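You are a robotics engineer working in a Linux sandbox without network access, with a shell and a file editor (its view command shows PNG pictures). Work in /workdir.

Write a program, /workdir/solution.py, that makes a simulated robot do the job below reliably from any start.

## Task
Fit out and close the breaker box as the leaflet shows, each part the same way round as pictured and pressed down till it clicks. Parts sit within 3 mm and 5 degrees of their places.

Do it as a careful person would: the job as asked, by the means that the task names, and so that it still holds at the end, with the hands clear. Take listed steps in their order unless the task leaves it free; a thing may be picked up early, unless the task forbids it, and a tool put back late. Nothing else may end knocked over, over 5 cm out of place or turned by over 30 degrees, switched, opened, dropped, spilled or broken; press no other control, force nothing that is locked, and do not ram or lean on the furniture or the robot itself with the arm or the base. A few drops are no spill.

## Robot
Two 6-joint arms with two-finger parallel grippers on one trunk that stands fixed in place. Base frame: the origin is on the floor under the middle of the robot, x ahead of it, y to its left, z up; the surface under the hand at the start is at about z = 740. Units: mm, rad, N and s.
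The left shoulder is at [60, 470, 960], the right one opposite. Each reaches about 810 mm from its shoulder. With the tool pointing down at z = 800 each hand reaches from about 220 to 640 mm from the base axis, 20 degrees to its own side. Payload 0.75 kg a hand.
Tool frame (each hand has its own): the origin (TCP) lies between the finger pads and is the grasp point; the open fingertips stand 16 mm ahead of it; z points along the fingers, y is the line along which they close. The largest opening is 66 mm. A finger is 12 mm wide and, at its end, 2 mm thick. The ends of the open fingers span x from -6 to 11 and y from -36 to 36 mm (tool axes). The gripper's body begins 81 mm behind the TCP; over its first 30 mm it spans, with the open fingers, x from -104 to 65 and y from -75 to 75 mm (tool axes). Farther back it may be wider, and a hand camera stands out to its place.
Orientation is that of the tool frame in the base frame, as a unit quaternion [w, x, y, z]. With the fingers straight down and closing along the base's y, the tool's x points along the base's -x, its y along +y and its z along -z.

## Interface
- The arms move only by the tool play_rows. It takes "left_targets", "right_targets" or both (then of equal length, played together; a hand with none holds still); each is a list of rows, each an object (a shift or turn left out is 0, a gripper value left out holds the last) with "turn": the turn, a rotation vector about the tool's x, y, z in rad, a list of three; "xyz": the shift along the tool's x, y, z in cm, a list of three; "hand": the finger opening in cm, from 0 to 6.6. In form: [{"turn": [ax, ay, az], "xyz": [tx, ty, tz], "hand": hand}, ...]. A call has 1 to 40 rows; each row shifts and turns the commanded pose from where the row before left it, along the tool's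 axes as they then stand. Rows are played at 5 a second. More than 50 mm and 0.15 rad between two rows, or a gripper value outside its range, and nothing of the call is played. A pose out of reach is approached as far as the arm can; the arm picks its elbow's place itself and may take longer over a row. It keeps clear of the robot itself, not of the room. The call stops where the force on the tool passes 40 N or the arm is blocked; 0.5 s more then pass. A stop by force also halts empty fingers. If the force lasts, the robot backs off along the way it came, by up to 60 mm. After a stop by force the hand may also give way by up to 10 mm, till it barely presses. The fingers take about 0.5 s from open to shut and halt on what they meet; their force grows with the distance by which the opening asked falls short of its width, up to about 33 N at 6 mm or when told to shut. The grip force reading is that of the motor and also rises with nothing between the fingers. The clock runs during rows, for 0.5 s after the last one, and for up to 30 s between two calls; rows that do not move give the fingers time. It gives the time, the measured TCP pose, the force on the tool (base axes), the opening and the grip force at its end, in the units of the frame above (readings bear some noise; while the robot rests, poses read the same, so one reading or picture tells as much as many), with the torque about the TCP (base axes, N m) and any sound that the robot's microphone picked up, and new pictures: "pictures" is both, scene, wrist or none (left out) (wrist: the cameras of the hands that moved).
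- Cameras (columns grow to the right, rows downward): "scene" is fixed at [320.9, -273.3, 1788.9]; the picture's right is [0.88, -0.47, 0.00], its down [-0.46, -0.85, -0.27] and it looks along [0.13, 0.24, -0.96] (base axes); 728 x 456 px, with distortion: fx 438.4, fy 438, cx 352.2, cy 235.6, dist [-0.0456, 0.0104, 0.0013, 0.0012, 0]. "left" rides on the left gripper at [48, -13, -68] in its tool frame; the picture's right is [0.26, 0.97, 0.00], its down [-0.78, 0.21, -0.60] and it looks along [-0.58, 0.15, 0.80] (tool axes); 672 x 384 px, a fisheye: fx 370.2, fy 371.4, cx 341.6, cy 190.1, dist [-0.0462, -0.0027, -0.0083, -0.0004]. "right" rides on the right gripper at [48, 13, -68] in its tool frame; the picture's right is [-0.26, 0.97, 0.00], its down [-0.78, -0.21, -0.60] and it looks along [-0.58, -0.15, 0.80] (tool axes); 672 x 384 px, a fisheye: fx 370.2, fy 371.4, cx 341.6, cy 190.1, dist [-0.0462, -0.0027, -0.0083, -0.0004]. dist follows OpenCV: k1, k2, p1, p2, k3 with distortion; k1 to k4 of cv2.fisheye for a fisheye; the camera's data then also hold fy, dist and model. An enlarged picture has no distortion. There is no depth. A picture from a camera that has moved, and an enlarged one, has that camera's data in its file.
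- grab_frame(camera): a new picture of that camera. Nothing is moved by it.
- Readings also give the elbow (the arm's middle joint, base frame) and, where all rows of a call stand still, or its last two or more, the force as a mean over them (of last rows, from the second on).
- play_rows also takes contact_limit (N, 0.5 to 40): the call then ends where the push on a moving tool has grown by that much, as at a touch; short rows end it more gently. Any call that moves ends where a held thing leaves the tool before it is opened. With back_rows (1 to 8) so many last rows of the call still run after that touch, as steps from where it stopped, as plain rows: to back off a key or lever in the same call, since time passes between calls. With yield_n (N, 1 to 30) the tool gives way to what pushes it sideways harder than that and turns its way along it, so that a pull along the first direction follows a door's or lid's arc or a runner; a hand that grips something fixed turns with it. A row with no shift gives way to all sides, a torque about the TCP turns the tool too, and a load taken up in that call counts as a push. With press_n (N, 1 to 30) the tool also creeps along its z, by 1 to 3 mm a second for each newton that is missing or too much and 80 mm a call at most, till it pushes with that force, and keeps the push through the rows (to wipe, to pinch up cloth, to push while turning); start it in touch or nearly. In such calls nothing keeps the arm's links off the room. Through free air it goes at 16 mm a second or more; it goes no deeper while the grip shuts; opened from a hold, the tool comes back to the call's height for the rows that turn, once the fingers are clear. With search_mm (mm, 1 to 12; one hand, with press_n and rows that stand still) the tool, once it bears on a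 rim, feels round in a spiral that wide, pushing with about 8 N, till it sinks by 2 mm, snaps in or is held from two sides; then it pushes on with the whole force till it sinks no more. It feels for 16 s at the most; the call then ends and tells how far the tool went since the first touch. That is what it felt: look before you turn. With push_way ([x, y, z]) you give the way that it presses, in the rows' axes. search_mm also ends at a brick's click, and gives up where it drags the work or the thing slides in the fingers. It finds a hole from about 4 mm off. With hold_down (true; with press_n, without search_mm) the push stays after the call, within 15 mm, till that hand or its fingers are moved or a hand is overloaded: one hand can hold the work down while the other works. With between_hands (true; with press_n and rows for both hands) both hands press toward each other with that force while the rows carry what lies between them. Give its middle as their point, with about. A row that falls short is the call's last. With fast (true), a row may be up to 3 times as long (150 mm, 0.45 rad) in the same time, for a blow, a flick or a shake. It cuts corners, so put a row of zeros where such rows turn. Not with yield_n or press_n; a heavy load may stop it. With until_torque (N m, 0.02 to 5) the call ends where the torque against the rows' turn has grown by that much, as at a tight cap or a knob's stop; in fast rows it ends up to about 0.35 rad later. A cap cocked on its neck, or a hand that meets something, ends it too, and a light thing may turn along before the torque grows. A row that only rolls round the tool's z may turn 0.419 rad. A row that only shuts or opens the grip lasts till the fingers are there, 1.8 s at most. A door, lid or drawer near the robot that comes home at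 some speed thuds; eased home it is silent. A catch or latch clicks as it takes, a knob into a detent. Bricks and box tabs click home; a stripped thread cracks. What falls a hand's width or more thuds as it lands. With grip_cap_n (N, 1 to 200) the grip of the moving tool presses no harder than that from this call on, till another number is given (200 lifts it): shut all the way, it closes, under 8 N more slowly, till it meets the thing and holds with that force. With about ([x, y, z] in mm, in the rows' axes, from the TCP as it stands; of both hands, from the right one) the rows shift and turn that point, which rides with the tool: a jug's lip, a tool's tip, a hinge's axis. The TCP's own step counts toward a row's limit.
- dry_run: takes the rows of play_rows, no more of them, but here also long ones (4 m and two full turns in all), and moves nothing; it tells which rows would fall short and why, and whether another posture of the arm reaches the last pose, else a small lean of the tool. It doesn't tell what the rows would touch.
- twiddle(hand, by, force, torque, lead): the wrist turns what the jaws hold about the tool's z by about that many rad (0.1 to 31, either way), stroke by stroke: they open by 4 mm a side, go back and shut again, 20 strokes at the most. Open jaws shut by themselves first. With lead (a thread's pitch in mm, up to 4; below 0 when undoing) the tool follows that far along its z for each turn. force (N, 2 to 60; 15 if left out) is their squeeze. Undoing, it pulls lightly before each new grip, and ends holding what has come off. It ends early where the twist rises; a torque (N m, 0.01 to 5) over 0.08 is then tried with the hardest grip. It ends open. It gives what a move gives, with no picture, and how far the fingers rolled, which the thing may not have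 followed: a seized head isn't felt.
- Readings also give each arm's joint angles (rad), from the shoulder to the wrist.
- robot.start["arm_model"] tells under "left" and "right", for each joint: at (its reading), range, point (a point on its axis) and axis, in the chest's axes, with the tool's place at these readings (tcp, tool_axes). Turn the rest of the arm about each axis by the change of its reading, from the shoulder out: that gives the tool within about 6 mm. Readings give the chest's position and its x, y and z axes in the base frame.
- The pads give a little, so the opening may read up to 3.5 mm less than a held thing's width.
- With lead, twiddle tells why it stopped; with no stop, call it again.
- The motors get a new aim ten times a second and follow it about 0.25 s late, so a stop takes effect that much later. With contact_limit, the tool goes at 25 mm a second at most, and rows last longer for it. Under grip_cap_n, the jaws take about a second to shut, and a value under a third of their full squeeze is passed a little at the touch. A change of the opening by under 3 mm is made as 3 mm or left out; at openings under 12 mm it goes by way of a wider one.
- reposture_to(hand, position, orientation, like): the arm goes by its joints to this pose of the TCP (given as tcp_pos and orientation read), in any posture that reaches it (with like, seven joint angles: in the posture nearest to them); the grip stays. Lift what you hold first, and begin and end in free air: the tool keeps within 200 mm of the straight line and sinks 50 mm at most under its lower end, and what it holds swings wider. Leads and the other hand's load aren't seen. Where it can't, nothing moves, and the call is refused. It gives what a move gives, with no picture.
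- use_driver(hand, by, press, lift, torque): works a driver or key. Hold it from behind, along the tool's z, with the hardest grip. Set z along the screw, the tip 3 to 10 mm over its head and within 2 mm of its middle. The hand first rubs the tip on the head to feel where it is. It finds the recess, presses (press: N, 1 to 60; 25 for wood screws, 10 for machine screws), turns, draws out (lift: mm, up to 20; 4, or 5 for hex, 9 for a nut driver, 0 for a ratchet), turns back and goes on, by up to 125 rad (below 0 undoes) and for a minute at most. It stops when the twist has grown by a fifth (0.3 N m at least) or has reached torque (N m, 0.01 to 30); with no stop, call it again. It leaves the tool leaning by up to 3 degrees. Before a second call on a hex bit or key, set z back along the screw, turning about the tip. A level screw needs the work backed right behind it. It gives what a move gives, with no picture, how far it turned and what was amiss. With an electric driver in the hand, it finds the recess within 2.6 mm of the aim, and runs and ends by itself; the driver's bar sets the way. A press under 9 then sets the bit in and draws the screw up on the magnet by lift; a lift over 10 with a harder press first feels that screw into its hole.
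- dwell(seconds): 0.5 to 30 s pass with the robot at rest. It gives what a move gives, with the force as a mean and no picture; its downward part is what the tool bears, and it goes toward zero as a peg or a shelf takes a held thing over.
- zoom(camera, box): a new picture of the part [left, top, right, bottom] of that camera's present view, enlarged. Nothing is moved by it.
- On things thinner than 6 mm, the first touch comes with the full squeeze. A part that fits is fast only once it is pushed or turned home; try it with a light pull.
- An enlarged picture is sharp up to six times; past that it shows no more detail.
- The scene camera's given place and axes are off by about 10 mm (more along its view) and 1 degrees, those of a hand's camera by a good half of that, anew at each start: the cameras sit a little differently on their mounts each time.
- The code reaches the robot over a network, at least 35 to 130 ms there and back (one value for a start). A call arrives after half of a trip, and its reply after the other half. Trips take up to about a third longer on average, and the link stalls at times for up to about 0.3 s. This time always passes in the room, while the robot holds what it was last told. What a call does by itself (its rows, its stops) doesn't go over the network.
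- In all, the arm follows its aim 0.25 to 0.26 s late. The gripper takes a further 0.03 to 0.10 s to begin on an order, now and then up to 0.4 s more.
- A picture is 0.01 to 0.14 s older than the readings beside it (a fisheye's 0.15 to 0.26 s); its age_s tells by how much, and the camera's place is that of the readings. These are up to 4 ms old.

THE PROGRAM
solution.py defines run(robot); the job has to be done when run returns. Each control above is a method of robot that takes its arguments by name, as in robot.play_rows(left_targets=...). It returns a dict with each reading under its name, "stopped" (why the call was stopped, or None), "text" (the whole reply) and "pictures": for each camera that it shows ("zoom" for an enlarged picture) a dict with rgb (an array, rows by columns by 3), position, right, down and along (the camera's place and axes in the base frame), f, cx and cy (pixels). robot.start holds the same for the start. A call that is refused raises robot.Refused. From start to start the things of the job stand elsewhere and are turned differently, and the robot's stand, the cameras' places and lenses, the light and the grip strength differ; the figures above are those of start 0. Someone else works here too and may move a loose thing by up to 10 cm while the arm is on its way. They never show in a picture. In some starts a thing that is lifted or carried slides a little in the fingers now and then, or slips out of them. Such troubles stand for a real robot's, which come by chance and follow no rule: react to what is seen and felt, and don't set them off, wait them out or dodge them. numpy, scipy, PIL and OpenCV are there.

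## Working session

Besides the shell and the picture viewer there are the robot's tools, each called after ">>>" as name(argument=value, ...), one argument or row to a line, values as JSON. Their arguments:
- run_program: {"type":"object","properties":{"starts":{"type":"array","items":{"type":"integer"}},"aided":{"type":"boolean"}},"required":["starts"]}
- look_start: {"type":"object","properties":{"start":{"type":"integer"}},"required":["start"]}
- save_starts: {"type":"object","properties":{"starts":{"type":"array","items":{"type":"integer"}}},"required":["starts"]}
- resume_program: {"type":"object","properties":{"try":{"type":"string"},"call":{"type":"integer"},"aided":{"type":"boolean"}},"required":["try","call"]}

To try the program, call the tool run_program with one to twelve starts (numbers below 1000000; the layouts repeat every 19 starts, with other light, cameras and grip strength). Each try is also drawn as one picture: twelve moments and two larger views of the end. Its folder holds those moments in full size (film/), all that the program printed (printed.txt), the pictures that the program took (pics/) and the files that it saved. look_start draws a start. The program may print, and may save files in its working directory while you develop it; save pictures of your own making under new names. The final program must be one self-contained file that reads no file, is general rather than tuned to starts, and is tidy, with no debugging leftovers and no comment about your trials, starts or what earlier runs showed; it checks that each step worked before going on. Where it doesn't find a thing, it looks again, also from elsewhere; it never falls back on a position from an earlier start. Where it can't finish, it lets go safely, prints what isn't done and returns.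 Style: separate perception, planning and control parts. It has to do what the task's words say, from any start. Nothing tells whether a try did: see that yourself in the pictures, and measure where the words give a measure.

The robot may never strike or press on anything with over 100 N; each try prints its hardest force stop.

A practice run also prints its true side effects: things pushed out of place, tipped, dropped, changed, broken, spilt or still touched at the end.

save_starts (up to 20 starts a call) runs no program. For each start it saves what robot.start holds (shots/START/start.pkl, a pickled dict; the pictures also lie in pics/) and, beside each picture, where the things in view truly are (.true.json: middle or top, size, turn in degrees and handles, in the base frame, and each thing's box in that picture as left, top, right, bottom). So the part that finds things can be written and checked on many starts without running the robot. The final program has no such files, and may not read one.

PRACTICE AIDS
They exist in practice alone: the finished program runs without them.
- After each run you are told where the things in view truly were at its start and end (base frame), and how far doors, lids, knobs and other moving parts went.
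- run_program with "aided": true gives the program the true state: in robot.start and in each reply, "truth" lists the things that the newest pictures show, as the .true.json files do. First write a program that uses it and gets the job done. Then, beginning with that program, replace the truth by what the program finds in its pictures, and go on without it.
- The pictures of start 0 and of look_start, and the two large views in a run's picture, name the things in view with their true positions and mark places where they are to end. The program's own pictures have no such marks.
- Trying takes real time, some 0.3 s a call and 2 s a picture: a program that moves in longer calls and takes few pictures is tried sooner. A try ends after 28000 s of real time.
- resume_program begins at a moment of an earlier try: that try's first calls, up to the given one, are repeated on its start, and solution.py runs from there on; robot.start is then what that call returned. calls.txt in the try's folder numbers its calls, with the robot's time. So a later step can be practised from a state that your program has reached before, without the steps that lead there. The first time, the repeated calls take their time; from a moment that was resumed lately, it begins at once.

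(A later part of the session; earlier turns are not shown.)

```bash
cd /workdir && python3 mkfinal.py && cp solution.py bak/final056.py && sed -n 1,420p solution.py
```

```text
used once: ['CC_STAT_AREA', 'MORPH_CLOSE', '__dict__', 'run', 'INTER_LINEAR', '__len__', 'BORDER_REPLICATE'] long lines: 0 lines 2736
"""Fits out and closes the breaker box.

Sections: geometry, models, kinematics, perception, planning, control, the job.
Lengths are in mm.  Unless said otherwise, poses are 4x4 matrices in the board's frame:
origin in the middle of its top, x away from the robot, y to the left, z up.
"""
import contextlib
import functools
import itertools
from typing import NamedTuple

import cv2
import numpy as np
from scipy.linalg import block_diag
from scipy.ndimage import maximum_filter1d
from scipy.spatial import ConvexHull, KDTree
from scipy.spatial.transform import Rotation


# ======================================================================================
# Geometry
# ======================================================================================

DEG = np.pi / 180
X, Y, Z = np.eye(3)


def unit(v):
    v = np.asarray(v, float)
    return v / (np.linalg.norm(v, axis=-1, keepdims=True) + 1e-12)


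def skew(v):
    return np.array([[0, -v[2], v[1]], [v[2], 0, -v[0]], [-v[1], v[0], 0]], float)


def rot(vector):
    """Rotation matrix of a rotation vector."""
    return cv2.Rodrigues(np.asarray(vector, float))[0]


def rotvec(matrix):
    return Rotation.from_matrix(matrix[:3, :3]).as_rotvec()


def pose(position=(0, 0, 0), rotation=np.eye(3)):
    """One pose, or an array of them."""
    result = np.zeros(np.broadcast_shapes(np.shape(position)[:-1], np.shape(rotation)[:-2]) + (4, 4))
    result[..., :3, :3], result[..., :3, 3], result[..., 3, 3] = rotation, position, 1
    return result


def inv(a):
    return pose(-a[:3, :3].T @ a[:3, 3], a[:3, :3].T)


def apply(a, points):
    return np.asarray(points, float) @ a[:3, :3].T + a[:3, 3]


def apply_all(poses, points):
    """The points as each of the poses carries them: x, y and z, each indexed by pose and point."""
    rows = np.float32(poses[:, :3]).transpose(1, 0, 2).reshape(-1, 4)
    return (rows @ np.float32(np.c_[points, np.ones(len(points))].T)).reshape(3, len(poses), len(points))


def shifted(a, offset):
    return pose(a[..., :3, 3] + offset, a[..., :3, :3])


def nudged(a, step):
    """The pose moved by (shift, rotation vector), both in its own axes."""
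    return a @ pose(step[:3], rot(step[3:]))


def difference(a, b):
    """The step for which nudged(a, step) is b."""
    d = inv(a) @ b
    return np.concatenate([d[:3, 3], rotvec(d)])


def apart(a, b):
    """Distance and angle between two poses."""
    d = difference(a, b)
    return np.linalg.norm(d[:3]), np.linalg.norm(d[3:])


def between(a, b, share):
    return nudged(a, difference(a, b) * share)


def adjoint(a):
    """Carries a small step given in the frame a into the frame in which a is given."""
    result = np.zeros((6, 6))
    result[:3, :3] = result[3:, 3:] = a[:3, :3]
    result[:3, 3:] = skew(a[:3, 3]) @ a[:3, :3]
    return result


def spread(shift, turn):
    """Covariance of a step from its standard deviations (mm, degrees; one or three each)."""
    return np.diag(np.concatenate([np.ones(3) * shift, np.ones(3) * turn * DEG]) ** 2)


# ======================================================================================
# Models
# ======================================================================================

MAT, WOOD, PINE, WHITE, DARK, BLUE, GREEN, ORANGE, AMBER, RED, YELLOW, BRASS, GREY, SHADE, OTHER = range(15)


class Solid:
    """A convex piece of one material."""

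    def __init__(self, vertices, material, traced=True):
        self.vertices = np.array(vertices, float)
        self.material = material
        hull = ConvexHull(self.vertices)
        self.planes, face = np.unique(hull.equations.round(5), axis=0, return_inverse=True)
        face = face.ravel()
        edges = [sorted(set(hull.simplices[i]) & set(hull.simplices[j])) + [face[i], face[j]]
                 for i, others in enumerate(hull.neighbors) for j in others
                 if traced and face[i] < face[j]]
        self.edges = np.array([e for e in edges if np.linalg.norm(
            self.vertices[e[0]] - self.vertices[e[1]]) > 3], int).reshape(-1, 4)


def extents(x, y, z):
    """Lowest and highest corner of a block; a range is (from, to) or a half width."""
    return np.sort(np.array([(-r, r) if np.isscalar(r) else r for r in (x, y, z)], float), axis=1).T


def box(x, y, z, material, corner=0.0, traced=True):
    """A block, whose upright edges may be rounded."""
    low, high = extents(x, y, z)
    cuts = [corner * np.array([1 - np.cos(a), 1 - np.sin(a), 0]) for a in np.linspace(0, np.pi / 2, 4 if corner else 1)]
    return Solid([(low + high) / 2 + np.array(s) * ((high - low) / 2 - cut)
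                  for s in itertools.product((-1, 1), repeat=3) for cut in cuts], material, traced)


def frame_of(x, y, inner, outer, z, material):
    """Four walls round (x, y), given the half sizes of the hole and of the outside."""
    return [wall for s in (-1, 1) for wall in (
        box((x + s * inner[0], x + s * outer[0]), (y - outer[1], y + outer[1]), z, material),
        box((x - inner[0], x + inner[0]), (y + s * inner[1], y + s * outer[1]), z, material))]


STANDS = [(-65, 180 + 50 * i, 10) for i in range(5)] + [(75, 215, 19), (75, 345, 19)]  # x, y, half gap
BUSBAR_RAILS = np.array([-111, 0, 0])


def board_solids():
    solids = [box(159, 409, (-1, 0), MAT, corner=6), box(160, 410, (-8, -1), PINE, corner=6),
              box((-198, 195), (-560, 440), (-30, -8), WOOD, traced=False)]
    solids += frame_of(55, 0, (79, 121), (91, 133), (0, 4), PINE)
    for s in (-1, 1):
        solids += [box((x - 30, x + 30), (y + s * gap, y + s * (gap + 4)), (0, 8), PINE)
                   for x, y, gap in STANDS]
        solids.append(box(BUSBAR_RAILS[0] + s * np.array([1.5, 5.5]), 50, (0, 8), PINE))
    return solids


def base_solids():
    solids = [box(78, 120, (0, 3), WHITE, corner=5), box((75, 78), 116, (3, 24), WHITE),
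              box((-78, -75), 116, (3, 6), WHITE), box((-78, -75), 46.5, (6, 24), WHITE),
              box(20.8, (99.5, 107.1), (3, 37.8), YELLOW),
              box(13.5, (-108, 99.3), (3, 4), WHITE)]
    for s in (-1, 1):
        solids += [box(74, (s * 117, s * 120), (3, 24), WHITE),
                   box((-78, -75), (s * 73.5, s * 116), (6, 24), WHITE),
                   box((s * 12.5, s * 17.5), (-108, 99.3), (10, 11), WHITE),
                   box((s * 12.5, s * 13.5), (-108, 99.3), (4, 10), WHITE)]
        solids += [Solid([(t * 70 + a * w, s * 112 + b * w, z) for a in (-1, 1) for b in (-1, 1)
                          for w, z in ((4.5, 3), (4.5, 28), (1.5, 34))], WHITE) for t in (-1, 1)]
        solids += frame_of(58, s * 48, (6.5, 26.5), (9.5, 29.5), (3, 11), BLUE if s > 0 else GREEN)
    return solids


def module_solids(width, colour):
    w = width / 2 - 0.1
    return [box(41, w, (6, 38), WHITE), box(22.5, w, (38, 64), WHITE),
            box((-41, -18), w, (0, 6), WHITE), box((18, 41), w, (0, 6), WHITE),
            box((-17.2, 0.7), w - 2.1, (64, 64.1), DARK), box((-15.4, -7.5), w - 2.8, (64, 70.5), colour)]


def bar_solids(colour):
    return [box(5.85, 25.85, (0, 21.8), colour), box(4, 24, (21.8, 30), BRASS)]


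def entry_solids():
    boss = [(x, 6.6 * np.cos(a), 9 + 6.6 * np.sin(a)) for x in (-6.9, 6.9) for a in np.arange(12) * 30 * DEG]
    return ([box((s * 2.2, s * 6.8), 16.8, (0.2, 17.8), DARK) for s in (-1, 1)]
            + [box(2.2, 13, (0.2, 17.8), DARK), Solid(boss, GREY)])


def busbar_solids():
    return ([box((-3.9, 6.4), 52.9, (8, 14.9), ORANGE), box((-6.35, 2.35), 8.85, (14.9, 28.8), ORANGE)]
            + [box((0, 2), (y - 3, y + 3), (0, 8), ORANGE) for y in range(-45, 46, 18)])


def cover_solids():
    solids = frame_of(0, 0, (23, 99.1), (72, 114), (42, 45), WHITE)
    for s in (-1, 1):
        solids += [box((s * 72, s * 78), 115, (42, 45), WHITE), box(73, (s * 114, s * 120), (42, 45), WHITE),
                   box((s * 75, s * 78), 115, (0, 42), WHITE), box(73, (s * 117, s * 120), (0, 42), WHITE),
                   box((s * 59.7, s * 67.3), 34.7, (45, 60), WHITE)]
        solids += [box((t * 68, t * 78), (s * 110, s * 120), (0, 45), WHITE, corner=4.9) for t in (-1, 1)]
    return solids + [box((-39.5, -26.5), 99.6, (45, 45.1), YELLOW)]


def plate_solids():
    return [box(24.8, 8.8, (3, 11.8), WHITE), box(22.4, 8.4, (0, 3), WHITE)]


TIP = np.array([2.7, 0, 14])  # where the fingers pinch, in the tool's frame


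def finger_solids(side):
    """A finger, lofted through sections (z, x from and to, y from and to); it shuts at y = 0."""
    sections = ((16.5, -2.3, 7.7, 0.3, 2), (-15, -13.4, 13.9, 3.3, 16.3),
                (-48, -25, 21, 6.5, 31), (-81, -25, 21, 6.5, 31))
    rings = [[(x, side * y, s[0]) for x in s[1:3] for y in s[3:]] for s in sections]
    return [Solid(np.vstack(rings[:2]), DARK), Solid(np.vstack(rings[1:]), DARK, traced=False)]


def prism(outline, y, material=OTHER):
    """An outline in x and z, drawn out between two values of y."""
    return Solid([(x, end, z) for x, z in outline for end in y], material, traced=False)


def gripper_solids():
    """Rail, the two cameras, housing and wrist."""
    return [box(22, 75, (-104, -77), OTHER, traced=False),
            prism([(-100, -98), (-111, -120), (-70, -139), (-20, -133), (-20, -112), (-63, -114)], (-22, 22)),
            prism([(20, -84), (54, -67), (65, -80), (52, -93), (20, -93)], (-25, 25)),
            box((-39, 22), 25, (-133, -88), OTHER, traced=False), box(36, 36, (-235, -133), OTHER, traced=False)]


def scatter_points(solid, density):
    """Points spread evenly over a solid, their normals, and the area that each stands for."""
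    hull = ConvexHull(solid.vertices)
    a, b, c = solid.vertices[hull.simplices].transpose(1, 0, 2)
    areas = np.linalg.norm(np.cross(b - a, c - a), axis=1) / 2
    count = int(areas.sum() * density) + 1
    at = (np.arange(count) + 0.5) * areas.sum() / count
    face = np.searchsorted(np.cumsum(areas), at)
    u = np.sqrt((np.cumsum(areas)[face] - at) / areas[face])[:, None]
    v = (np.arange(count) * 0.618034 + 0.5)[:, None] % 1
    return (a[face] + u * ((1 - v) * (b - a)[face] + v * (c - a)[face]), hull.equations[face, :3],
            np.full(count, areas.sum() / count))


def pierced(solid, origins, directions):
    """For each origin and direction: whether that ray meets the solid."""
    slope = directions @ solid.planes[:, :3].T + 1e-9
    t = -(origins @ solid.planes[:, :3].T + solid.planes[:, 3])[:, None] / slope
    return np.where(slope < 0, t, 0).max(-1) < np.where(slope < 0, 1e9, t).min(-1)


def within_solids(points, solids, margin):
    """For each set of points: whether any lies in the box round one of the solids."""
    inside = False
    for solid in solids:
        low, high = solid.vertices.min(0) - margin, solid.vertices.max(0) + margin
        inside = inside | np.all([(c > a) & (c < b) for c, a, b in zip(points, low, high)], axis=0).any(1)
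    return inside


def sphere(count):
    z, angle = np.linspace(-1, 1, 2 * count + 1)[1::2], np.arange(count) * 2.399963
    return np.c_[np.sqrt(1 - z * z) * np.cos(angle), np.sqrt(1 - z * z) * np.sin(angle), z]


SIGHT_LINES = sphere(150)
RESTS = np.array([rot(v * 90 * DEG) for v in (0 * X, X, -X, Y, -Y, 2 * X)]).round()
UPRIGHT, ON_SIDE, ON_FACE, UPSIDE_DOWN = [0], [1, 2], [3, 4], [5]
SLANTS = np.array([rot(X * a * DEG) @ rot(v * 90 * DEG) for a in range(45, 360, 90) for v in (0 * X, Y, Z)])
YAWS = np.array([rot(Z * a * DEG) for a in range(0, 360, 30)])


def distinct_turns(rests, twins):
    kept = []
    for turn in (YAWS @ rests[:, None]).reshape(-1, 3, 3):
        if not any(abs(k @ twins[:, :3, :3] - turn).max((1, 2)).min() < 0.01 for k in kept):
            kept.append(turn)
    return np.array(kept)


class Shape:
    """A kind of part.

    mark is the material by which it is told.  A grip is the axis along which the fingers shut and
    the block that they pinch.  parks are the rests in which it may be put down, twins the half
    turns that leave its look as it is, and swaps those of them in which it also fits.
    """

    def __init__(self, name, solids, mark, grips, parks, twins=(), rests=range(6)):
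        self.name, self.solids, self.grips = name, solids, grips
        self.material, self.mark = solids[0].material, mark
        vertices = np.vstack([s.vertices for s in solids])
        self.corners = vertices[ConvexHull(vertices).vertices]
        self.low, self.high = vertices.min(0), vertices.max(0)
        self.middle, self.radius = (self.low + self.high) / 2, np.linalg.norm(self.high - self.low) / 2
        self.twins = np.array([pose(self.middle, rot(axis * np.pi)) @ pose(-self.middle) for axis in (0 * Z, *twins)])
        self.swaps = self.twins[self.twins[:, 2, 2] > 0]
        self.turns, self.parks = distinct_turns(RESTS[list(rests)], self.twins), distinct_turns(RESTS[parks], self.swaps)
        self.slants = distinct_turns(SLANTS, self.twins) if len(rests) > 1 else self.turns
        self.ups = RESTS[UPRIGHT + parks, 2] @ self.twins[:, :3, :3]
        self.sample_faces()
        self.sample_edges()
        self.skin = np.vstack([self.corners, self.edge_points])

    def oddness(self, poses):
        """How far each pose is from the rests in which such a part mostly lies."""
        overturned = -(poses[:, 2, :3] @ self.twins[:, :3, 2].T).max(1)
        return 1 - (poses[:, 2, :3] @ self.ups.reshape(-1, 3).T).max(1).clip(0, 1) + 0.5 * overturned.clip(0, 1)

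    def upright(self, placed):
        """The pose with its z turned up, and its middle and the bearing of its x left as they are."""
        return pose(apply(placed, self.middle), rot(Z * np.arctan2(placed[1, 0], placed[0, 0]))) @ pose(-self.middle)

    def hidden(self, points, directions):
        return np.any([pierced(s, points, directions) for s in self.solids], axis=0).T

    def sample_faces(self):
        """Points on the surface, and for each line of sight the share that each has in what shows."""
        areas = np.array([ConvexHull(s.vertices).area for s in self.solids])
        materials = np.array([s.material for s in self.solids])
        self.areas = np.bincount(materials, areas)
        stress = np.where(materials == self.material, 1, max(1, 0.16 * areas.sum() / self.areas[self.mark]))
        density = (200 + 4 * self.radius) / (areas @ stress)
        patches = [scatter_points(s, k * density) for s, k in zip(self.solids, stress)]
        source = np.repeat(np.arange(len(areas)), [len(p[0]) for p in patches])
        points, normals, weights = map(np.concatenate, zip(*patches))
        seen = ~self.hidden(points + 0.05 * normals, SIGHT_LINES) | (abs(SIGHT_LINES @ normals.T) < 0.05)
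        outside = seen.mean(0) > 0.1
        self.points, self.normals, self.materials = points[outside], normals[outside], materials[source[outside]]
        self.exposure = np.float32(seen * weights * stress[source])[:, outside]
        self.exposure /= (self.exposure * np.maximum(SIGHT_LINES @ self.normals.T, 0)).sum(1).mean()

    def sample_edges(self):
        """Points on the edges, and for each line of sight the share that each has in the outline."""
        rows, spacing = [], 2 + self.radius / 8
        for solid in (s for s in self.solids if s.material != GREY):
            low, high = solid.vertices.min(0), solid.vertices.max(0)
            for axis, a, b in itertools.product(range(3), (-1, 1), (-1, 1)):
                out, along, count = np.roll([0, a, b], axis), np.eye(3)[axis], round((high - low)[axis] / spacing)
                rows += [((low + high + (out + t * along) * (high - low)) / 2, along, out)
                         for t in np.linspace(-1, 1, 2 * count + 1)[1::2]]
        points, along, out = np.array(rows).transpose(1, 0, 2)
        front, back = (~self.hidden(points + 0.05 * out, way * SIGHT_LINES) for way in (1, -1))
        sharp = (front & back).mean(0) > 0.08
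        self.edge_points, self.edge_axes = points[sharp], along[sharp].argmax(1)
        self.edge_exposure = np.float32(front * (0.3 + 0.7 * back))[:, sharp]
        self.edge_exposure /= self.edge_exposure.sum(1, keepdims=True)

    def nearest(self, placed, like):
        """Of the poses in which the part looks as placed, the one most like the given."""
        return min(placed @ self.twins, key=lambda p: apart(p, like)[1])


def grip(axis, x, y, z):
    return axis, extents(x, y, z)


def module(name, width, colour):
    w = width / 2 - 0.1
    grips = [grip(axis, 22.5, w, (38, 64)) for axis in (0, 1)] + [grip(1, 30, w, (6, 38))]
    return Shape(name, module_solids(width, colour), colour,
                 grips + [grip(2, x, w, (0, 38)) for x in ((-41, -25), (25, 41))], UPRIGHT + ON_SIDE)


def bar(name, colour):
    grips = [grip(0, 6, 14, (4, 22)), grip(0, 6, 14, (12, 22)), grip(1, 6, 26, (4, 22)), grip(2, 4, 14, (0, 30))]
    return Shape(name, bar_solids(colour), colour, grips, UPRIGHT + ON_FACE, [Z])


BASE = Shape('base', base_solids(), YELLOW, [grip(0, (-78, -75), 40, (8, 24))], UPRIGHT, rests=UPRIGHT)
COVER = Shape('cover', cover_solids(), YELLOW,
              [grip(0, x, 20, (45, 60)) for x in ((-67.5, -59.5), (59.5, 67.5))], UPRIGHT, rests=UPRIGHT)
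MAIN_SWITCH, SAFETY_SWITCH = module('main switch', 36, RED), module('safety switch', 36, BLUE)
ORANGE_BREAKER, GREEN_BREAKER, BLACK_BREAKER = (
    module(name + ' breaker', 18, colour) for name, colour in (('orange', AMBER), ('green', GREEN), ('black', DARK)))
NEUTRAL_BAR, EARTH_BAR = bar('neutral bar', BLUE), bar('earth bar', GREEN)
BUSBAR = Shape('busbar', busbar_solids(), ORANGE,
               [grip(axis, (-6.5, 2.5), 9, (15, 29)) for axis in (0, 1)] + [grip(0, (-4.5, 6.5), 14, (8, 15))], ON_FACE)
BUSBAR_SPINE = np.array([1.25, 0, 11.5])
BUSBAR_WAYS = pose(BUSBAR_SPINE, YAWS[::6]) @ pose(-BUSBAR_SPINE)
BUSBAR_ROLLS = pose(BUSBAR_SPINE, [rot(angle * DEG * Y) for angle in (-25, -12, 0, 12, 25)]) @ pose(-BUSBAR_SPINE)
PLATE = Shape('blanking plate', plate_solids(), WHITE,
              [grip(0, 25, 8.8, (4, 12)), grip(1, 14, 8.8, (4, 12)), grip(2, 14, 8, (0, 12))],
              UPRIGHT + ON_SIDE + UPSIDE_DOWN, [Z])
ENTRY = Shape('cable entry', entry_solids(), DARK,
              [grip(0, 7, 10, (0, 18)), grip(1, 7, 17, (0, 18)), grip(2, 7, 10, (0, 18))],
              UPRIGHT + ON_FACE + UPSIDE_DOWN, [X, Y, Z])

# The leaflet: each part, in the order of fitting, with its place in the base.
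LEAFLET = ([(ENTRY, (-76.5, y, 6)) for y in (60, -60)]
           + [(NEUTRAL_BAR, (58, 48, 3)), (EARTH_BAR, (58, -48, 3)), (MAIN_SWITCH, (0, 81, 5)), (SAFETY_SWITCH, (0, 45, 5))]
           + [(shape, (0, 18 - 18 * i, 5))
              for i, shape in enumerate([ORANGE_BREAKER] + 2 * [BLACK_BREAKER] + 2 * [GREEN_BREAKER])]
           + [(BUSBAR, (-35, -9, 35)), (COVER, (0, 0, 24)), (PLATE, (0, -72, 66)), (PLATE, (0, -90, 66))])
LARGEST_FIRST = [BASE, COVER, MAIN_SWITCH, SAFETY_SWITCH, ORANGE_BREAKER, GREEN_BREAKER, BLACK_BREAKER,
                 BUSBAR, NEUTRAL_BAR, EARTH_BAR, ENTRY, PLATE]
NEST = pose([55, 0, 0])

# Where a part is lined up before it enters its seat, and where a fingertip may press on it.
LEAD_INS = {ENTRY: (0, 0, 22), NEUTRAL_BAR: (0, 0, 12), EARTH_BAR: (0, 0, 12), BUSBAR: (0, 0, 12),
            COVER: (0, 0, 15), PLATE: (0, -4, 6)}
PRESS_SPOTS = {ENTRY: [(0, 0, 18)], NEUTRAL_BAR: [(0, 0, 30)], EARTH_BAR: [(0, 0, 30)], BUSBAR: [(-2, 0, 29)],
               COVER: [(-36, 0, 45), (36, 0, 45), (-36, 70, 45), (-36, -70, 45)], PLATE: [(0, 0, 12), (8, 0, 12)]}
MODULE_LEAD_IN, MODULE_SPOTS = (0, -5, 10), [(10, 0, 64)]
FIRST_PUSHES = {COVER: 10, PLATE: 26}

# Where a part is aimed, try by try.  One in the row clicks only right against its neighbour.
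BIASES = np.array([(0, 0, 0), (-0.5, 0, 0), (0.5, 0, 0), (-1, 0, 0)])
ROW_BIASES = np.array([(0, 0.5, 0), (0, 2, 0), (-0.5, 0, 0), (0.5, 3.5, 0)])
PLATE_BIASES = np.array([(0, 0.4, 0), (-0.5, 0.8, 0), (0.5, 0, 0), (-1, 0.4, 0)])
```

>>> run_program(
  starts=[267,268,269,270,271,272,273,274,275,276],
)

```text
start 267: the program ran to its end; ended at 1766 s after 1153 calls; force stops 1, the hardest at 40 N; side effects: none; picture: runs/057_start267/film.png
truly, at the start (base frame, mm): neutral bar middle [480.0, -185.0, 763.0], turned -90.0 degrees; earth bar middle [480.0, -280.0, 763.0], turned -90.0 degrees; cable entry middle [418.0, -165.0, 757.0], turned -90.0 degrees; cable entry middle [375.0, -41.0, 753.0], turned -163.0 degrees; red-lever main switch middle [615.0, 365.0, 783.0], turned -90.0 degrees; blue-lever safety switch middle [667.0, 286.0, 766.0], turned 29.0 degrees; orange-lever breaker middle [475.0, 300.0, 783.0], turned -90.0 degrees; black-lever breaker middle [475.0, 400.0, 783.0], turned -90.0 degrees; black-lever breaker middle [475.0, 250.0, 783.0], turned -90.0 degrees; green-lever breaker middle [475.0, 350.0, 783.0], turned -90.0 degrees; green-lever breaker middle [475.0, 200.0, 783.0], turned -90.0 degrees; comb busbar middle [428.0, 20.0, 763.0], turned -90.0 degrees; front cover middle [610.0, -260.0, 778.0], turned -90.0 degrees; blanking plate middle [367.0, -291.0, 746.0], turned 173.0 degrees; blanking plate middle [401.0, -365.0, 754.0], turned 41.0 degrees; breaker box board middle [540.0, 20.0, 748.0], turned -90.0 degrees
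truly, at the end (base frame, mm): neutral bar middle [654.0, 67.0, 766.0], turned -90.0 degrees; earth bar middle [654.0, -29.0, 766.0], turned -90.0 degrees; cable entry middle [520.0, 79.0, 763.0], turned -90.0 degrees; cable entry middle [520.0, -41.0, 763.0], turned 90.0 degrees; red-lever main switch middle [596.0, 100.0, 790.0], turned -90.0 degrees; blue-lever safety switch middle [596.0, 64.0, 790.0], turned -90.0 degrees; orange-lever breaker middle [596.0, 37.0, 790.0], turned -90.0 degrees; black-lever breaker middle [596.0, 19.0, 790.0], turned -90.0 degrees; black-lever breaker middle [596.0, 1.0, 790.0], turned -91.0 degrees; green-lever breaker middle [596.0, -35.0, 790.0], turned -91.0 degrees; green-lever breaker middle [596.0, -17.0, 790.0], turned -90.0 degrees; comb busbar middle [561.0, 10.0, 799.0], turned -90.0 degrees; front cover middle [596.0, 19.0, 802.0], turned -90.0 degrees; blanking plate middle [596.0, -71.0, 820.0], turned -91.0 degrees; blanking plate middle [596.0, -53.0, 820.0], turned -90.0 degrees; brown carton left bottom flap middle [433.0, -875.0, 748.0], turned to 0.0 degrees (shut 90.0, open 0.0)
truly, parts that move: brown carton left bottom flap turns from 90 (shut) to 0 (open) degrees: 0 at the start, 0 to 0 on the way, 0 at the end
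Setback: the right arm was stopped: stopped in row 9 (right hand): the held thing left the tool; the commanded pose is now the measured one
The breaker box is fitted out and closed.

start 268: the program ran to its end; ended at 1241 s after 858 calls; force stops 0; side effects: none; picture: runs/057_start268/film.png
truly, at the start (base frame, mm): neutral bar middle [331.0, -188.0, 754.0], turned -26.0 degrees; earth bar middle [380.0, -330.0, 763.0], turned -90.0 degrees; cable entry middle [343.0, -301.0, 755.0], turned 138.0 degrees; cable entry middle [286.0, -302.0, 755.0], turned 13.0 degrees; red-lever main switch middle [515.0, 315.0, 783.0], turned -90.0 degrees; blue-lever safety switch middle [612.0, 195.0, 764.0], turned 0.0 degrees; orange-lever breaker middle [375.0, 250.0, 783.0], turned -90.0 degrees; black-lever breaker middle [375.0, 350.0, 783.0], turned -90.0 degrees; black-lever breaker middle [375.0, 200.0, 783.0], turned -90.0 degrees; green-lever breaker middle [375.0, 300.0, 783.0], turned -90.0 degrees; green-lever breaker middle [375.0, 150.0, 783.0], turned -90.0 degrees; comb busbar middle [328.0, -30.0, 763.0], turned -90.0 degrees; front cover middle [510.0, -310.0, 778.0], turned -90.0 degrees; blanking plate middle [318.0, -355.0, 754.0], turned -90.0 degrees; blanking plate middle [349.0, -422.0, 754.0], turned -172.0 degrees; breaker box board middle [440.0, -30.0, 748.0], turned -90.0 degrees
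truly, at the end (base frame, mm): neutral bar middle [553.0, 19.0, 766.0], turned 90.0 degrees; cable entry middle [419.0, -90.0, 763.0], turned -90.0 degrees; cable entry middle [419.0, 30.0, 763.0], turned 90.0 degrees; red-lever main switch middle [495.0, 52.0, 790.0], turned -90.0 degrees; blue-lever safety switch middle [495.0, 16.0, 789.0], turned -90.0 degrees; orange-lever breaker middle [495.0, -11.0, 789.0], turned -90.0 degrees; black-lever breaker middle [495.0, -47.0, 790.0], turned -90.0 degrees; black-lever breaker middle [495.0, -29.0, 790.0], turned -90.0 degrees; green-lever breaker middle [496.0, -83.0, 790.0], turned -89.0 degrees; green-lever breaker middle [495.0, -65.0, 789.0], turned -90.0 degrees; comb busbar middle [460.0, -39.0, 799.0], turned -89.0 degrees; front cover middle [495.0, -29.0, 802.0], turned -90.0 degrees; blanking plate middle [496.0, -119.0, 820.0], turned 90.0 degrees; blanking plate middle [496.0, -101.0, 820.0], turned 90.0 degrees; blue work t-shirt middle [473.0, 563.0, 787.0], its own corners (two of the hem, then the upper outer ends) [[464.0, 657.0, 747.0], [492.0, 553.0, 746.0], [343.0, 643.0, 756.0], [532.0, 632.0, 745.0]], the middle of its top edge [440.0, 452.0, 748.0], 12% lying open; brown carton left bottom flap middle [333.0, -925.0, 748.0], turned to 0.0 degrees (shut 90.0, open 0.0)
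truly, parts that move: brown carton left bottom flap turns from 90 (shut) to 0 (open) degrees: 0 at the start, 0 to 0 on the way, 0 at the end
The breaker box is fitted out and closed.

start 269: the program ran to its end; ended at 1650 s after 1079 calls; force stops 0; side effects: none; picture: runs/057_start269/film.png
truly, at the start (base frame, mm): neutral bar middle [321.0, -76.0, 750.0], turned -88.0 degrees; earth bar middle [430.0, -330.0, 763.0], turned -90.0 degrees; cable entry middle [368.0, -215.0, 757.0], turned -90.0 degrees; cable entry middle [424.0, -183.0, 755.0], turned 176.0 degrees; red-lever main switch middle [659.0, 320.0, 764.0], turned 0.0 degrees; blue-lever safety switch middle [667.0, 136.0, 763.0], turned 0.0 degrees; orange-lever breaker middle [425.0, 250.0, 783.0], turned -90.0 degrees; black-lever breaker middle [425.0, 350.0, 783.0], turned -90.0 degrees; black-lever breaker middle [425.0, 200.0, 783.0], turned -90.0 degrees; green-lever breaker middle [425.0, 300.0, 783.0], turned -90.0 degrees; green-lever breaker middle [425.0, 150.0, 783.0], turned -90.0 degrees; comb busbar middle [379.0, -30.0, 763.0], turned -90.0 degrees; front cover middle [560.0, -310.0, 778.0], turned -90.0 degrees; blanking plate middle [368.0, -355.0, 754.0], turned -90.0 degrees; blanking plate middle [428.0, -417.0, 754.0], turned -123.0 degrees; breaker box board middle [490.0, -30.0, 748.0], turned -90.0 degrees
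truly, at the end (base frame, mm): neutral bar middle [603.0, 19.0, 766.0], turned 90.0 degrees; earth bar middle [603.0, -77.0, 766.0], turned 90.0 degrees; cable entry middle [469.0, 31.0, 763.0], turned 90.0 degrees; cable entry middle [469.0, -89.0, 763.0], turned 90.0 degrees; red-lever main switch middle [545.0, 52.0, 790.0], turned -90.0 degrees; blue-lever safety switch middle [545.0, 16.0, 789.0], turned -90.0 degrees; orange-lever breaker middle [545.0, -11.0, 790.0], turned -90.0 degrees; black-lever breaker middle [545.0, -29.0, 790.0], turned -90.0 degrees; black-lever breaker middle [545.0, -47.0, 790.0], turned -90.0 degrees; green-lever breaker middle [545.0, -83.0, 790.0], turned -91.0 degrees; green-lever breaker middle [545.0, -65.0, 790.0], turned -91.0 degrees; comb busbar middle [510.0, -38.0, 799.0], turned -90.0 degrees; front cover middle [545.0, -29.0, 802.0], turned -90.0 degrees; blanking plate middle [545.0, -119.0, 820.0], turned 90.0 degrees; blanking plate middle [545.0, -101.0, 820.0], turned 90.0 degrees; brown carton left bottom flap middle [383.0, -925.0, 748.0], turned to 0.0 degrees (shut 90.0, open 0.0)
truly, parts that move: brown carton left bottom flap turns from 90 (shut) to 0 (open) degrees: 0 at the start, 0 to 0 on the way, 0 at the end
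Setback: the cable entry is not where it was
The breaker box is fitted out and closed.

start 270: the program ran to its end; ended at 1213 s after 822 calls; force stops 0; side effects: none; picture: runs/057_start270/film.png
truly, at the start (base frame, mm): neutral bar middle [380.0, -135.0, 763.0], turned -90.0 degrees; earth bar middle [380.0, -230.0, 763.0], turned -90.0 degrees; cable entry middle [318.0, -115.0, 757.0], turned -90.0 degrees; cable entry middle [318.0, -180.0, 757.0], turned -90.0 degrees; red-lever main switch middle [589.0, 411.0, 766.0], turned -14.0 degrees; blue-lever safety switch middle [580.0, 299.0, 766.0], turned 47.0 degrees; orange-lever breaker middle [375.0, 350.0, 783.0], turned -90.0 degrees; black-lever breaker middle [375.0, 450.0, 783.0], turned -90.0 degrees; black-lever breaker middle [375.0, 300.0, 783.0], turned -90.0 degrees; green-lever breaker middle [375.0, 400.0, 783.0], turned -90.0 degrees; green-lever breaker middle [375.0, 250.0, 783.0], turned -90.0 degrees; comb busbar middle [328.0, 70.0, 763.0], turned -90.0 degrees; front cover middle [567.0, -268.0, 776.0], turned -95.0 degrees; blanking plate middle [318.0, -255.0, 754.0], turned -90.0 degrees; blanking plate middle [289.0, -330.0, 754.0], turned -15.0 degrees; breaker box board middle [440.0, 70.0, 748.0], turned -90.0 degrees
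truly, at the end (base frame, mm): neutral bar middle [552.0, 119.0, 766.0], turned -89.0 degrees; earth bar middle [552.0, 23.0, 766.0], turned 91.0 degrees; cable entry middle [418.0, 131.0, 763.0], turned -90.0 degrees; cable entry middle [418.0, 11.0, 763.0], turned 90.0 degrees; red-lever main switch middle [495.0, 152.0, 790.0], turned -90.0 degrees; blue-lever safety switch middle [494.0, 116.0, 790.0], turned -90.0 degrees; orange-lever breaker middle [494.0, 89.0, 790.0], turned -90.0 degrees; black-lever breaker middle [494.0, 53.0, 790.0], turned -90.0 degrees; black-lever breaker middle [494.0, 71.0, 790.0], turned -90.0 degrees; green-lever breaker middle [494.0, 17.0, 790.0], turned -90.0 degrees; green-lever breaker middle [494.0, 35.0, 790.0], turned -90.0 degrees; comb busbar middle [459.0, 62.0, 799.0], turned -90.0 degrees; front cover middle [494.0, 71.0, 802.0], turned -90.0 degrees; blanking plate middle [494.0, -19.0, 820.0], turned 90.0 degrees; blanking plate middle [494.0, -1.0, 820.0], turned -90.0 degrees; brown carton left bottom flap middle [333.0, -825.0, 748.0], turned to 0.0 degrees (shut 90.0, open 0.0)
truly, parts that move: brown carton left bottom flap turns from 90 (shut) to 0 (open) degrees: 0 at the start, 0 to 0 on the way, 0 at the end
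Setback: the left arm was stopped: stopped in row 6 (left hand): the held thing left the tool; the commanded pose is now the measured one
Setback: the right arm was stopped: stopped in row 5 (right hand): the held thing left the tool; the commanded pose is now the measured one
The breaker box is fitted out and closed.

start 271: the program ran to its end; ended at 1654 s after 1070 calls; force stops 1, the hardest at 40 N; side effects: none; picture: runs/057_start271/film.png
truly, at the start (base frame, mm): neutral bar middle [480.0, -185.0, 763.0], turned -90.0 degrees; earth bar middle [491.0, -258.0, 754.0], turned -167.0 degrees; cable entry middle [418.0, -165.0, 757.0], turned -90.0 degrees; cable entry middle [368.0, -145.0, 752.0], turned 56.0 degrees; red-lever main switch middle [615.0, 365.0, 783.0], turned -90.0 degrees; blue-lever safety switch middle [712.0, 250.0, 764.0], turned 5.0 degrees; orange-lever breaker middle [475.0, 300.0, 783.0], turned -90.0 degrees; black-lever breaker middle [475.0, 400.0, 783.0], turned -90.0 degrees; black-lever breaker middle [475.0, 250.0, 783.0], turned -90.0 degrees; green-lever breaker middle [475.0, 350.0, 783.0], turned -90.0 degrees; green-lever breaker middle [475.0, 200.0, 783.0], turned -90.0 degrees; comb busbar middle [428.0, 20.0, 763.0], turned -90.0 degrees; front cover middle [610.0, -260.0, 778.0], turned -90.0 degrees; blanking plate middle [418.0, -305.0, 754.0], turned -90.0 degrees; blanking plate middle [369.0, -374.0, 751.0], turned 58.0 degrees; breaker box board middle [540.0, 20.0, 748.0], turned -90.0 degrees
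truly, at the end (base frame, mm): neutral bar middle [654.0, 67.0, 766.0], turned -90.0 degrees; earth bar middle [654.0, -29.0, 766.0], turned 91.0 degrees; cable entry middle [520.0, 79.0, 763.0], turned -91.0 degrees; cable entry middle [520.0, -41.0, 763.0], turned 90.0 degrees; red-lever main switch middle [596.0, 100.0, 789.0], turned -89.0 degrees; blue-lever safety switch middle [596.0, 64.0, 789.0], turned -89.0 degrees; orange-lever breaker middle [596.0, 37.0, 789.0], turned -90.0 degrees; black-lever breaker middle [596.0, 1.0, 790.0], turned -90.0 degrees; black-lever breaker middle [596.0, 19.0, 790.0], turned -90.0 degrees; green-lever breaker middle [596.0, -35.0, 789.0], turned -90.0 degrees; green-lever breaker middle [596.0, -17.0, 789.0], turned -91.0 degrees; comb busbar middle [561.0, 10.0, 799.0], turned -90.0 degrees; front cover middle [596.0, 19.0, 802.0], turned -90.0 degrees; blanking plate middle [596.0, -71.0, 820.0], turned 89.0 degrees; blanking plate middle [596.0, -53.0, 820.0], turned -90.0 degrees; brown carton left bottom flap middle [433.0, -875.0, 748.0], turned to 0.0 degrees (shut 90.0, open 0.0)
truly, parts that move: brown carton left bottom flap turns from 90 (shut) to 0 (open) degrees: 0 at the start, 0 to 0 on the way, 0 at the end
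Setback: the main switch is not where it was
The breaker box is fitted out and closed.

start 272: the program ran to its end; ended at 1135 s after 748 calls; force stops 0; side effects: none; picture: runs/057_start272/film.png
truly, at the start (base frame, mm): neutral bar middle [380.0, -135.0, 763.0], turned -90.0 degrees; earth bar middle [380.0, -230.0, 763.0], turned -90.0 degrees; cable entry middle [318.0, -115.0, 757.0], turned -90.0 degrees; cable entry middle [318.0, -180.0, 757.0], turned -90.0 degrees; red-lever main switch middle [515.0, 415.0, 783.0], turned -90.0 degrees; blue-lever safety switch middle [578.0, 324.0, 766.0], turned -8.0 degrees; orange-lever breaker middle [375.0, 350.0, 783.0], turned -90.0 degrees; black-lever breaker middle [375.0, 450.0, 783.0], turned -90.0 degrees; black-lever breaker middle [375.0, 300.0, 783.0], turned -90.0 degrees; green-lever breaker middle [375.0, 400.0, 783.0], turned -90.0 degrees; green-lever breaker middle [375.0, 250.0, 783.0], turned -90.0 degrees; comb busbar middle [328.0, 70.0, 763.0], turned -90.0 degrees; front cover middle [510.0, -210.0, 778.0], turned -90.0 degrees; blanking plate middle [318.0, -255.0, 754.0], turned -90.0 degrees; blanking plate middle [306.0, -337.0, 754.0], turned -123.0 degrees; breaker box board middle [440.0, 70.0, 748.0], turned -90.0 degrees
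truly, at the end (base frame, mm): neutral bar middle [553.0, 119.0, 766.0], turned -90.0 degrees; earth bar middle [553.0, 23.0, 766.0], turned 91.0 degrees; cable entry middle [419.0, 131.0, 763.0], turned -90.0 degrees; cable entry middle [419.0, 11.0, 763.0], turned -90.0 degrees; red-lever main switch middle [495.0, 152.0, 790.0], turned -90.0 degrees; blue-lever safety switch middle [495.0, 116.0, 790.0], turned -90.0 degrees; orange-lever breaker middle [495.0, 89.0, 790.0], turned -90.0 degrees; black-lever breaker middle [495.0, 53.0, 790.0], turned -91.0 degrees; black-lever breaker middle [495.0, 71.0, 790.0], turned -91.0 degrees; green-lever breaker middle [495.0, 17.0, 790.0], turned -90.0 degrees; green-lever breaker middle [495.0, 35.0, 790.0], turned -90.0 degrees; comb busbar middle [460.0, 62.0, 799.0], turned -90.0 degrees; front cover middle [495.0, 71.0, 802.0], turned -90.0 degrees; blanking plate middle [495.0, -19.0, 820.0], turned 90.0 degrees; blanking plate middle [495.0, -1.0, 820.0], turned 90.0 degrees; brown carton left bottom flap middle [333.0, -825.0, 748.0], turned to 0.0 degrees (shut 90.0, open 0.0)
truly, parts that move: brown carton left bottom flap turns from 90 (shut) to 0 (open) degrees: 0 at the start, 0 to 0 on the way, 0 at the end
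The breaker box is fitted out and closed.

start 273: the program ran to its end; ended at 1064 s after 743 calls; force stops 0; side effects: none; picture: runs/057_start273/film.png
truly, at the start (base frame, mm): neutral bar middle [380.0, -285.0, 763.0], turned -90.0 degrees; earth bar middle [380.0, -380.0, 763.0], turned -90.0 degrees; cable entry middle [318.0, -265.0, 757.0], turned -90.0 degrees; cable entry middle [318.0, -330.0, 757.0], turned -90.0 degrees; red-lever main switch middle [542.0, 244.0, 786.0], turned -32.0 degrees; blue-lever safety switch middle [583.0, 131.0, 766.0], turned 35.0 degrees; orange-lever breaker middle [375.0, 200.0, 783.0], turned -90.0 degrees; black-lever breaker middle [375.0, 300.0, 783.0], turned -90.0 degrees; black-lever breaker middle [375.0, 150.0, 783.0], turned -90.0 degrees; green-lever breaker middle [375.0, 250.0, 783.0], turned -90.0 degrees; green-lever breaker middle [375.0, 100.0, 783.0], turned -90.0 degrees; comb busbar middle [329.0, -80.0, 763.0], turned -90.0 degrees; front cover middle [510.0, -360.0, 778.0], turned -90.0 degrees; blanking plate middle [318.0, -405.0, 754.0], turned -90.0 degrees; blanking plate middle [342.0, -496.0, 752.0], turned -61.0 degrees; breaker box board middle [440.0, -80.0, 748.0], turned -90.0 degrees
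truly, at the end (base frame, mm): neutral bar middle [552.0, -33.0, 766.0], turned -91.0 degrees; earth bar middle [552.0, -129.0, 766.0], turned 90.0 degrees; cable entry middle [418.0, -21.0, 763.0], turned 90.0 degrees; cable entry middle [418.0, -141.0, 763.0], turned -90.0 degrees; red-lever main switch middle [494.0, 0.0, 789.0], turned -90.0 degrees; blue-lever safety switch middle [494.0, -36.0, 790.0], turned -90.0 degrees; orange-lever breaker middle [494.0, -63.0, 790.0], turned -90.0 degrees; black-lever breaker middle [494.0, -99.0, 790.0], turned -90.0 degrees; black-lever breaker middle [494.0, -81.0, 790.0], turned -90.0 degrees; green-lever breaker middle [494.0, -135.0, 790.0], turned -90.0 degrees; green-lever breaker middle [494.0, -117.0, 790.0], turned -90.0 degrees; comb busbar middle [459.0, -90.0, 799.0], turned -90.0 degrees; front cover middle [494.0, -81.0, 802.0], turned -90.0 degrees; blanking plate middle [494.0, -153.0, 820.0], turned 90.0 degrees; blanking plate middle [494.0, -171.0, 820.0], turned 91.0 degrees; red tape gun middle [454.0, -781.0, 769.0], turned 10.0 degrees
The breaker box is fitted out and closed.

start 274: the program ran to its end; ended at 1646 s after 1083 calls; force stops 0; side effects: none; picture: runs/057_start274/film.png
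truly, at the start (base frame, mm): neutral bar middle [480.0, -135.0, 763.0], turned -90.0 degrees; earth bar middle [480.0, -230.0, 763.0], turned -90.0 degrees; cable entry middle [393.0, -86.0, 755.0], turned 0.0 degrees; cable entry middle [364.0, -27.0, 750.0], turned -66.0 degrees; red-lever main switch middle [686.0, 355.0, 766.0], turned -38.0 degrees; blue-lever safety switch middle [709.0, 270.0, 764.0], turned 0.0 degrees; orange-lever breaker middle [475.0, 350.0, 783.0], turned -90.0 degrees; black-lever breaker middle [475.0, 450.0, 783.0], turned -90.0 degrees; black-lever breaker middle [475.0, 300.0, 783.0], turned -90.0 degrees; green-lever breaker middle [475.0, 400.0, 783.0], turned -90.0 degrees; green-lever breaker middle [475.0, 250.0, 783.0], turned -90.0 degrees; comb busbar middle [428.0, 70.0, 763.0], turned -90.0 degrees; front cover middle [610.0, -210.0, 778.0], turned -90.0 degrees; blanking plate middle [418.0, -255.0, 754.0], turned -90.0 degrees; blanking plate middle [400.0, -361.0, 749.0], turned 91.0 degrees; breaker box board middle [540.0, 70.0, 748.0], turned -90.0 degrees
truly, at the end (base frame, mm): neutral bar middle [655.0, 117.0, 766.0], turned -90.0 degrees; earth bar middle [655.0, 21.0, 766.0], turned -90.0 degrees; cable entry middle [521.0, 130.0, 763.0], turned 90.0 degrees; cable entry middle [520.0, 10.0, 763.0], turned 89.0 degrees; red-lever main switch middle [597.0, 150.0, 790.0], turned -90.0 degrees; blue-lever safety switch middle [597.0, 114.0, 790.0], turned -90.0 degrees; orange-lever breaker middle [597.0, 87.0, 790.0], turned -90.0 degrees; black-lever breaker middle [597.0, 69.0, 790.0], turned -90.0 degrees; black-lever breaker middle [597.0, 51.0, 789.0], turned -90.0 degrees; green-lever breaker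 middle [597.0, 15.0, 790.0], turned -90.0 degrees; green-lever breaker middle [596.0, 33.0, 790.0], turned -91.0 degrees; comb busbar middle [561.0, 60.0, 799.0], turned -90.0 degrees; front cover middle [597.0, 69.0, 802.0], turned -90.0 degrees; blanking plate middle [596.0, -3.0, 820.0], turned 90.0 degrees; blanking plate middle [596.0, -21.0, 820.0], turned -91.0 degrees; brown carton left bottom flap middle [433.0, -825.0, 748.0], turned to 0.0 degrees (shut 90.0, open 0.0)
truly, parts that move: brown carton left bottom flap turns from 90 (shut) to 0 (open) degrees: 0 at the start, 0 to 0 on the way, 0 at the end
The breaker box is fitted out and closed.

start 275: the program ran to its end; ended at 1874 s after 1261 calls; force stops 1, the hardest at 40 N; side effects: none; picture: runs/057_start275/film.png
truly, at the start (base frame, mm): neutral bar middle [466.0, -137.0, 754.0], turned -16.0 degrees; earth bar middle [480.0, -280.0, 763.0], turned -90.0 degrees; cable entry middle [367.0, -78.0, 747.0], turned 84.0 degrees; cable entry middle [410.0, -253.0, 755.0], turned 151.0 degrees; red-lever main switch middle [689.0, 369.0, 766.0], turned -9.0 degrees; blue-lever safety switch middle [683.0, 236.0, 766.0], turned -12.0 degrees; orange-lever breaker middle [475.0, 300.0, 783.0], turned -90.0 degrees; black-lever breaker middle [475.0, 400.0, 783.0], turned -90.0 degrees; black-lever breaker middle [475.0, 250.0, 783.0], turned -90.0 degrees; green-lever breaker middle [475.0, 350.0, 783.0], turned -90.0 degrees; green-lever breaker middle [475.0, 200.0, 783.0], turned -90.0 degrees; comb busbar middle [428.0, 20.0, 763.0], turned -90.0 degrees; front cover middle [668.0, -272.0, 778.0], turned -95.0 degrees; blanking plate middle [418.0,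 -305.0, 754.0], turned -90.0 degrees; blanking plate middle [407.0, -401.0, 751.0], turned -147.0 degrees; breaker box board middle [540.0, 20.0, 748.0], turned -90.0 degrees
truly, at the end (base frame, mm): neutral bar middle [654.0, 67.0, 766.0], turned -90.0 degrees; earth bar middle [654.0, -29.0, 766.0], turned -90.0 degrees; cable entry middle [519.0, -41.0, 763.0], turned -89.0 degrees; cable entry middle [520.0, 79.0, 763.0], turned 90.0 degrees; red-lever main switch middle [596.0, 100.0, 790.0], turned -90.0 degrees; blue-lever safety switch middle [596.0, 64.0, 790.0], turned -90.0 degrees; orange-lever breaker middle [596.0, 37.0, 789.0], turned -90.0 degrees; black-lever breaker middle [596.0, 1.0, 790.0], turned -90.0 degrees; black-lever breaker middle [596.0, 19.0, 790.0], turned -91.0 degrees; green-lever breaker middle [596.0, -35.0, 790.0], turned -90.0 degrees; green-lever breaker middle [596.0, -17.0, 790.0], turned -90.0 degrees; comb busbar middle [561.0, 10.0, 799.0], turned -89.0 degrees; front cover middle [596.0, 19.0, 802.0], turned -90.0 degrees; blanking plate middle [596.0, -53.0, 820.0], turned 90.0 degrees; blanking plate middle [596.0, -71.0, 820.0], turned 90.0 degrees; brown carton left bottom flap middle [433.0, -875.0, 748.0], turned to 0.0 degrees (shut 90.0, open 0.0)
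truly, parts that move: brown carton left bottom flap turns from 90 (shut) to 0 (open) degrees: 0 at the start, 0 to 0 on the way, 0 at the end
Setback: the blanking plate does not go home
The breaker box is fitted out and closed.

start 276: the program ran to its end; ended at 1473 s after 917 calls; force stops 1, the hardest at 40 N; side effects: none; picture: runs/057_start276/film.png
truly, at the start (base frame, mm): neutral bar middle [430.0, -185.0, 763.0], turned -90.0 degrees; earth bar middle [430.0, -280.0, 763.0], turned -90.0 degrees; cable entry middle [368.0, -165.0, 757.0], turned -90.0 degrees; cable entry middle [368.0, -230.0, 757.0], turned -90.0 degrees; red-lever main switch middle [627.0, 381.0, 766.0], turned 55.0 degrees; blue-lever safety switch middle [571.0, 207.0, 786.0], turned 21.0 degrees; orange-lever breaker middle [425.0, 300.0, 783.0], turned -90.0 degrees; black-lever breaker middle [425.0, 400.0, 783.0], turned -90.0 degrees; black-lever breaker middle [425.0, 250.0, 783.0], turned -90.0 degrees; green-lever breaker middle [425.0, 350.0, 783.0], turned -90.0 degrees; green-lever breaker middle [425.0, 200.0, 783.0], turned -90.0 degrees; comb busbar middle [379.0, 20.0, 763.0], turned -90.0 degrees; front cover middle [560.0, -260.0, 778.0], turned -90.0 degrees; blanking plate middle [368.0, -305.0, 754.0], turned -90.0 degrees; blanking plate middle [348.0, -384.0, 754.0], turned -105.0 degrees; breaker box board middle [490.0, 20.0, 748.0], turned -90.0 degrees
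truly, at the end (base frame, mm): neutral bar middle [604.0, 67.0, 766.0], turned 90.0 degrees; earth bar middle [604.0, -29.0, 766.0], turned -90.0 degrees; cable entry middle [469.0, 79.0, 763.0], turned -90.0 degrees; cable entry middle [469.0, -41.0, 763.0], turned 90.0 degrees; red-lever main switch middle [546.0, 100.0, 790.0], turned -90.0 degrees; blue-lever safety switch middle [546.0, 64.0, 790.0], turned -90.0 degrees; orange-lever breaker middle [546.0, 37.0, 790.0], turned -90.0 degrees; black-lever breaker middle [546.0, 1.0, 790.0], turned -91.0 degrees; black-lever breaker middle [546.0, 19.0, 789.0], turned -90.0 degrees; green-lever breaker middle [546.0, -35.0, 790.0], turned -90.0 degrees; green-lever breaker middle [546.0, -17.0, 790.0], turned -90.0 degrees; comb busbar middle [510.0, 10.0, 799.0], turned -90.0 degrees; front cover middle [546.0, 19.0, 802.0], turned -90.0 degrees; blanking plate middle [546.0, -53.0, 820.0], turned 90.0 degrees; blanking plate middle [546.0, -71.0, 820.0], turned 90.0 degrees; brown carton left bottom flap middle [383.0, -875.0, 748.0], turned to 0.0 degrees (shut 90.0, open 0.0)
truly, parts that move: brown carton left bottom flap turns from 90 (shut) to 0 (open) degrees: 0 at the start, 0 to 0 on the way, 0 at the end
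Setback: the right arm was stopped: stopped in row 8 (right hand): the held thing left the tool; the commanded pose is now the measured one
The breaker box is fitted out and closed.
```

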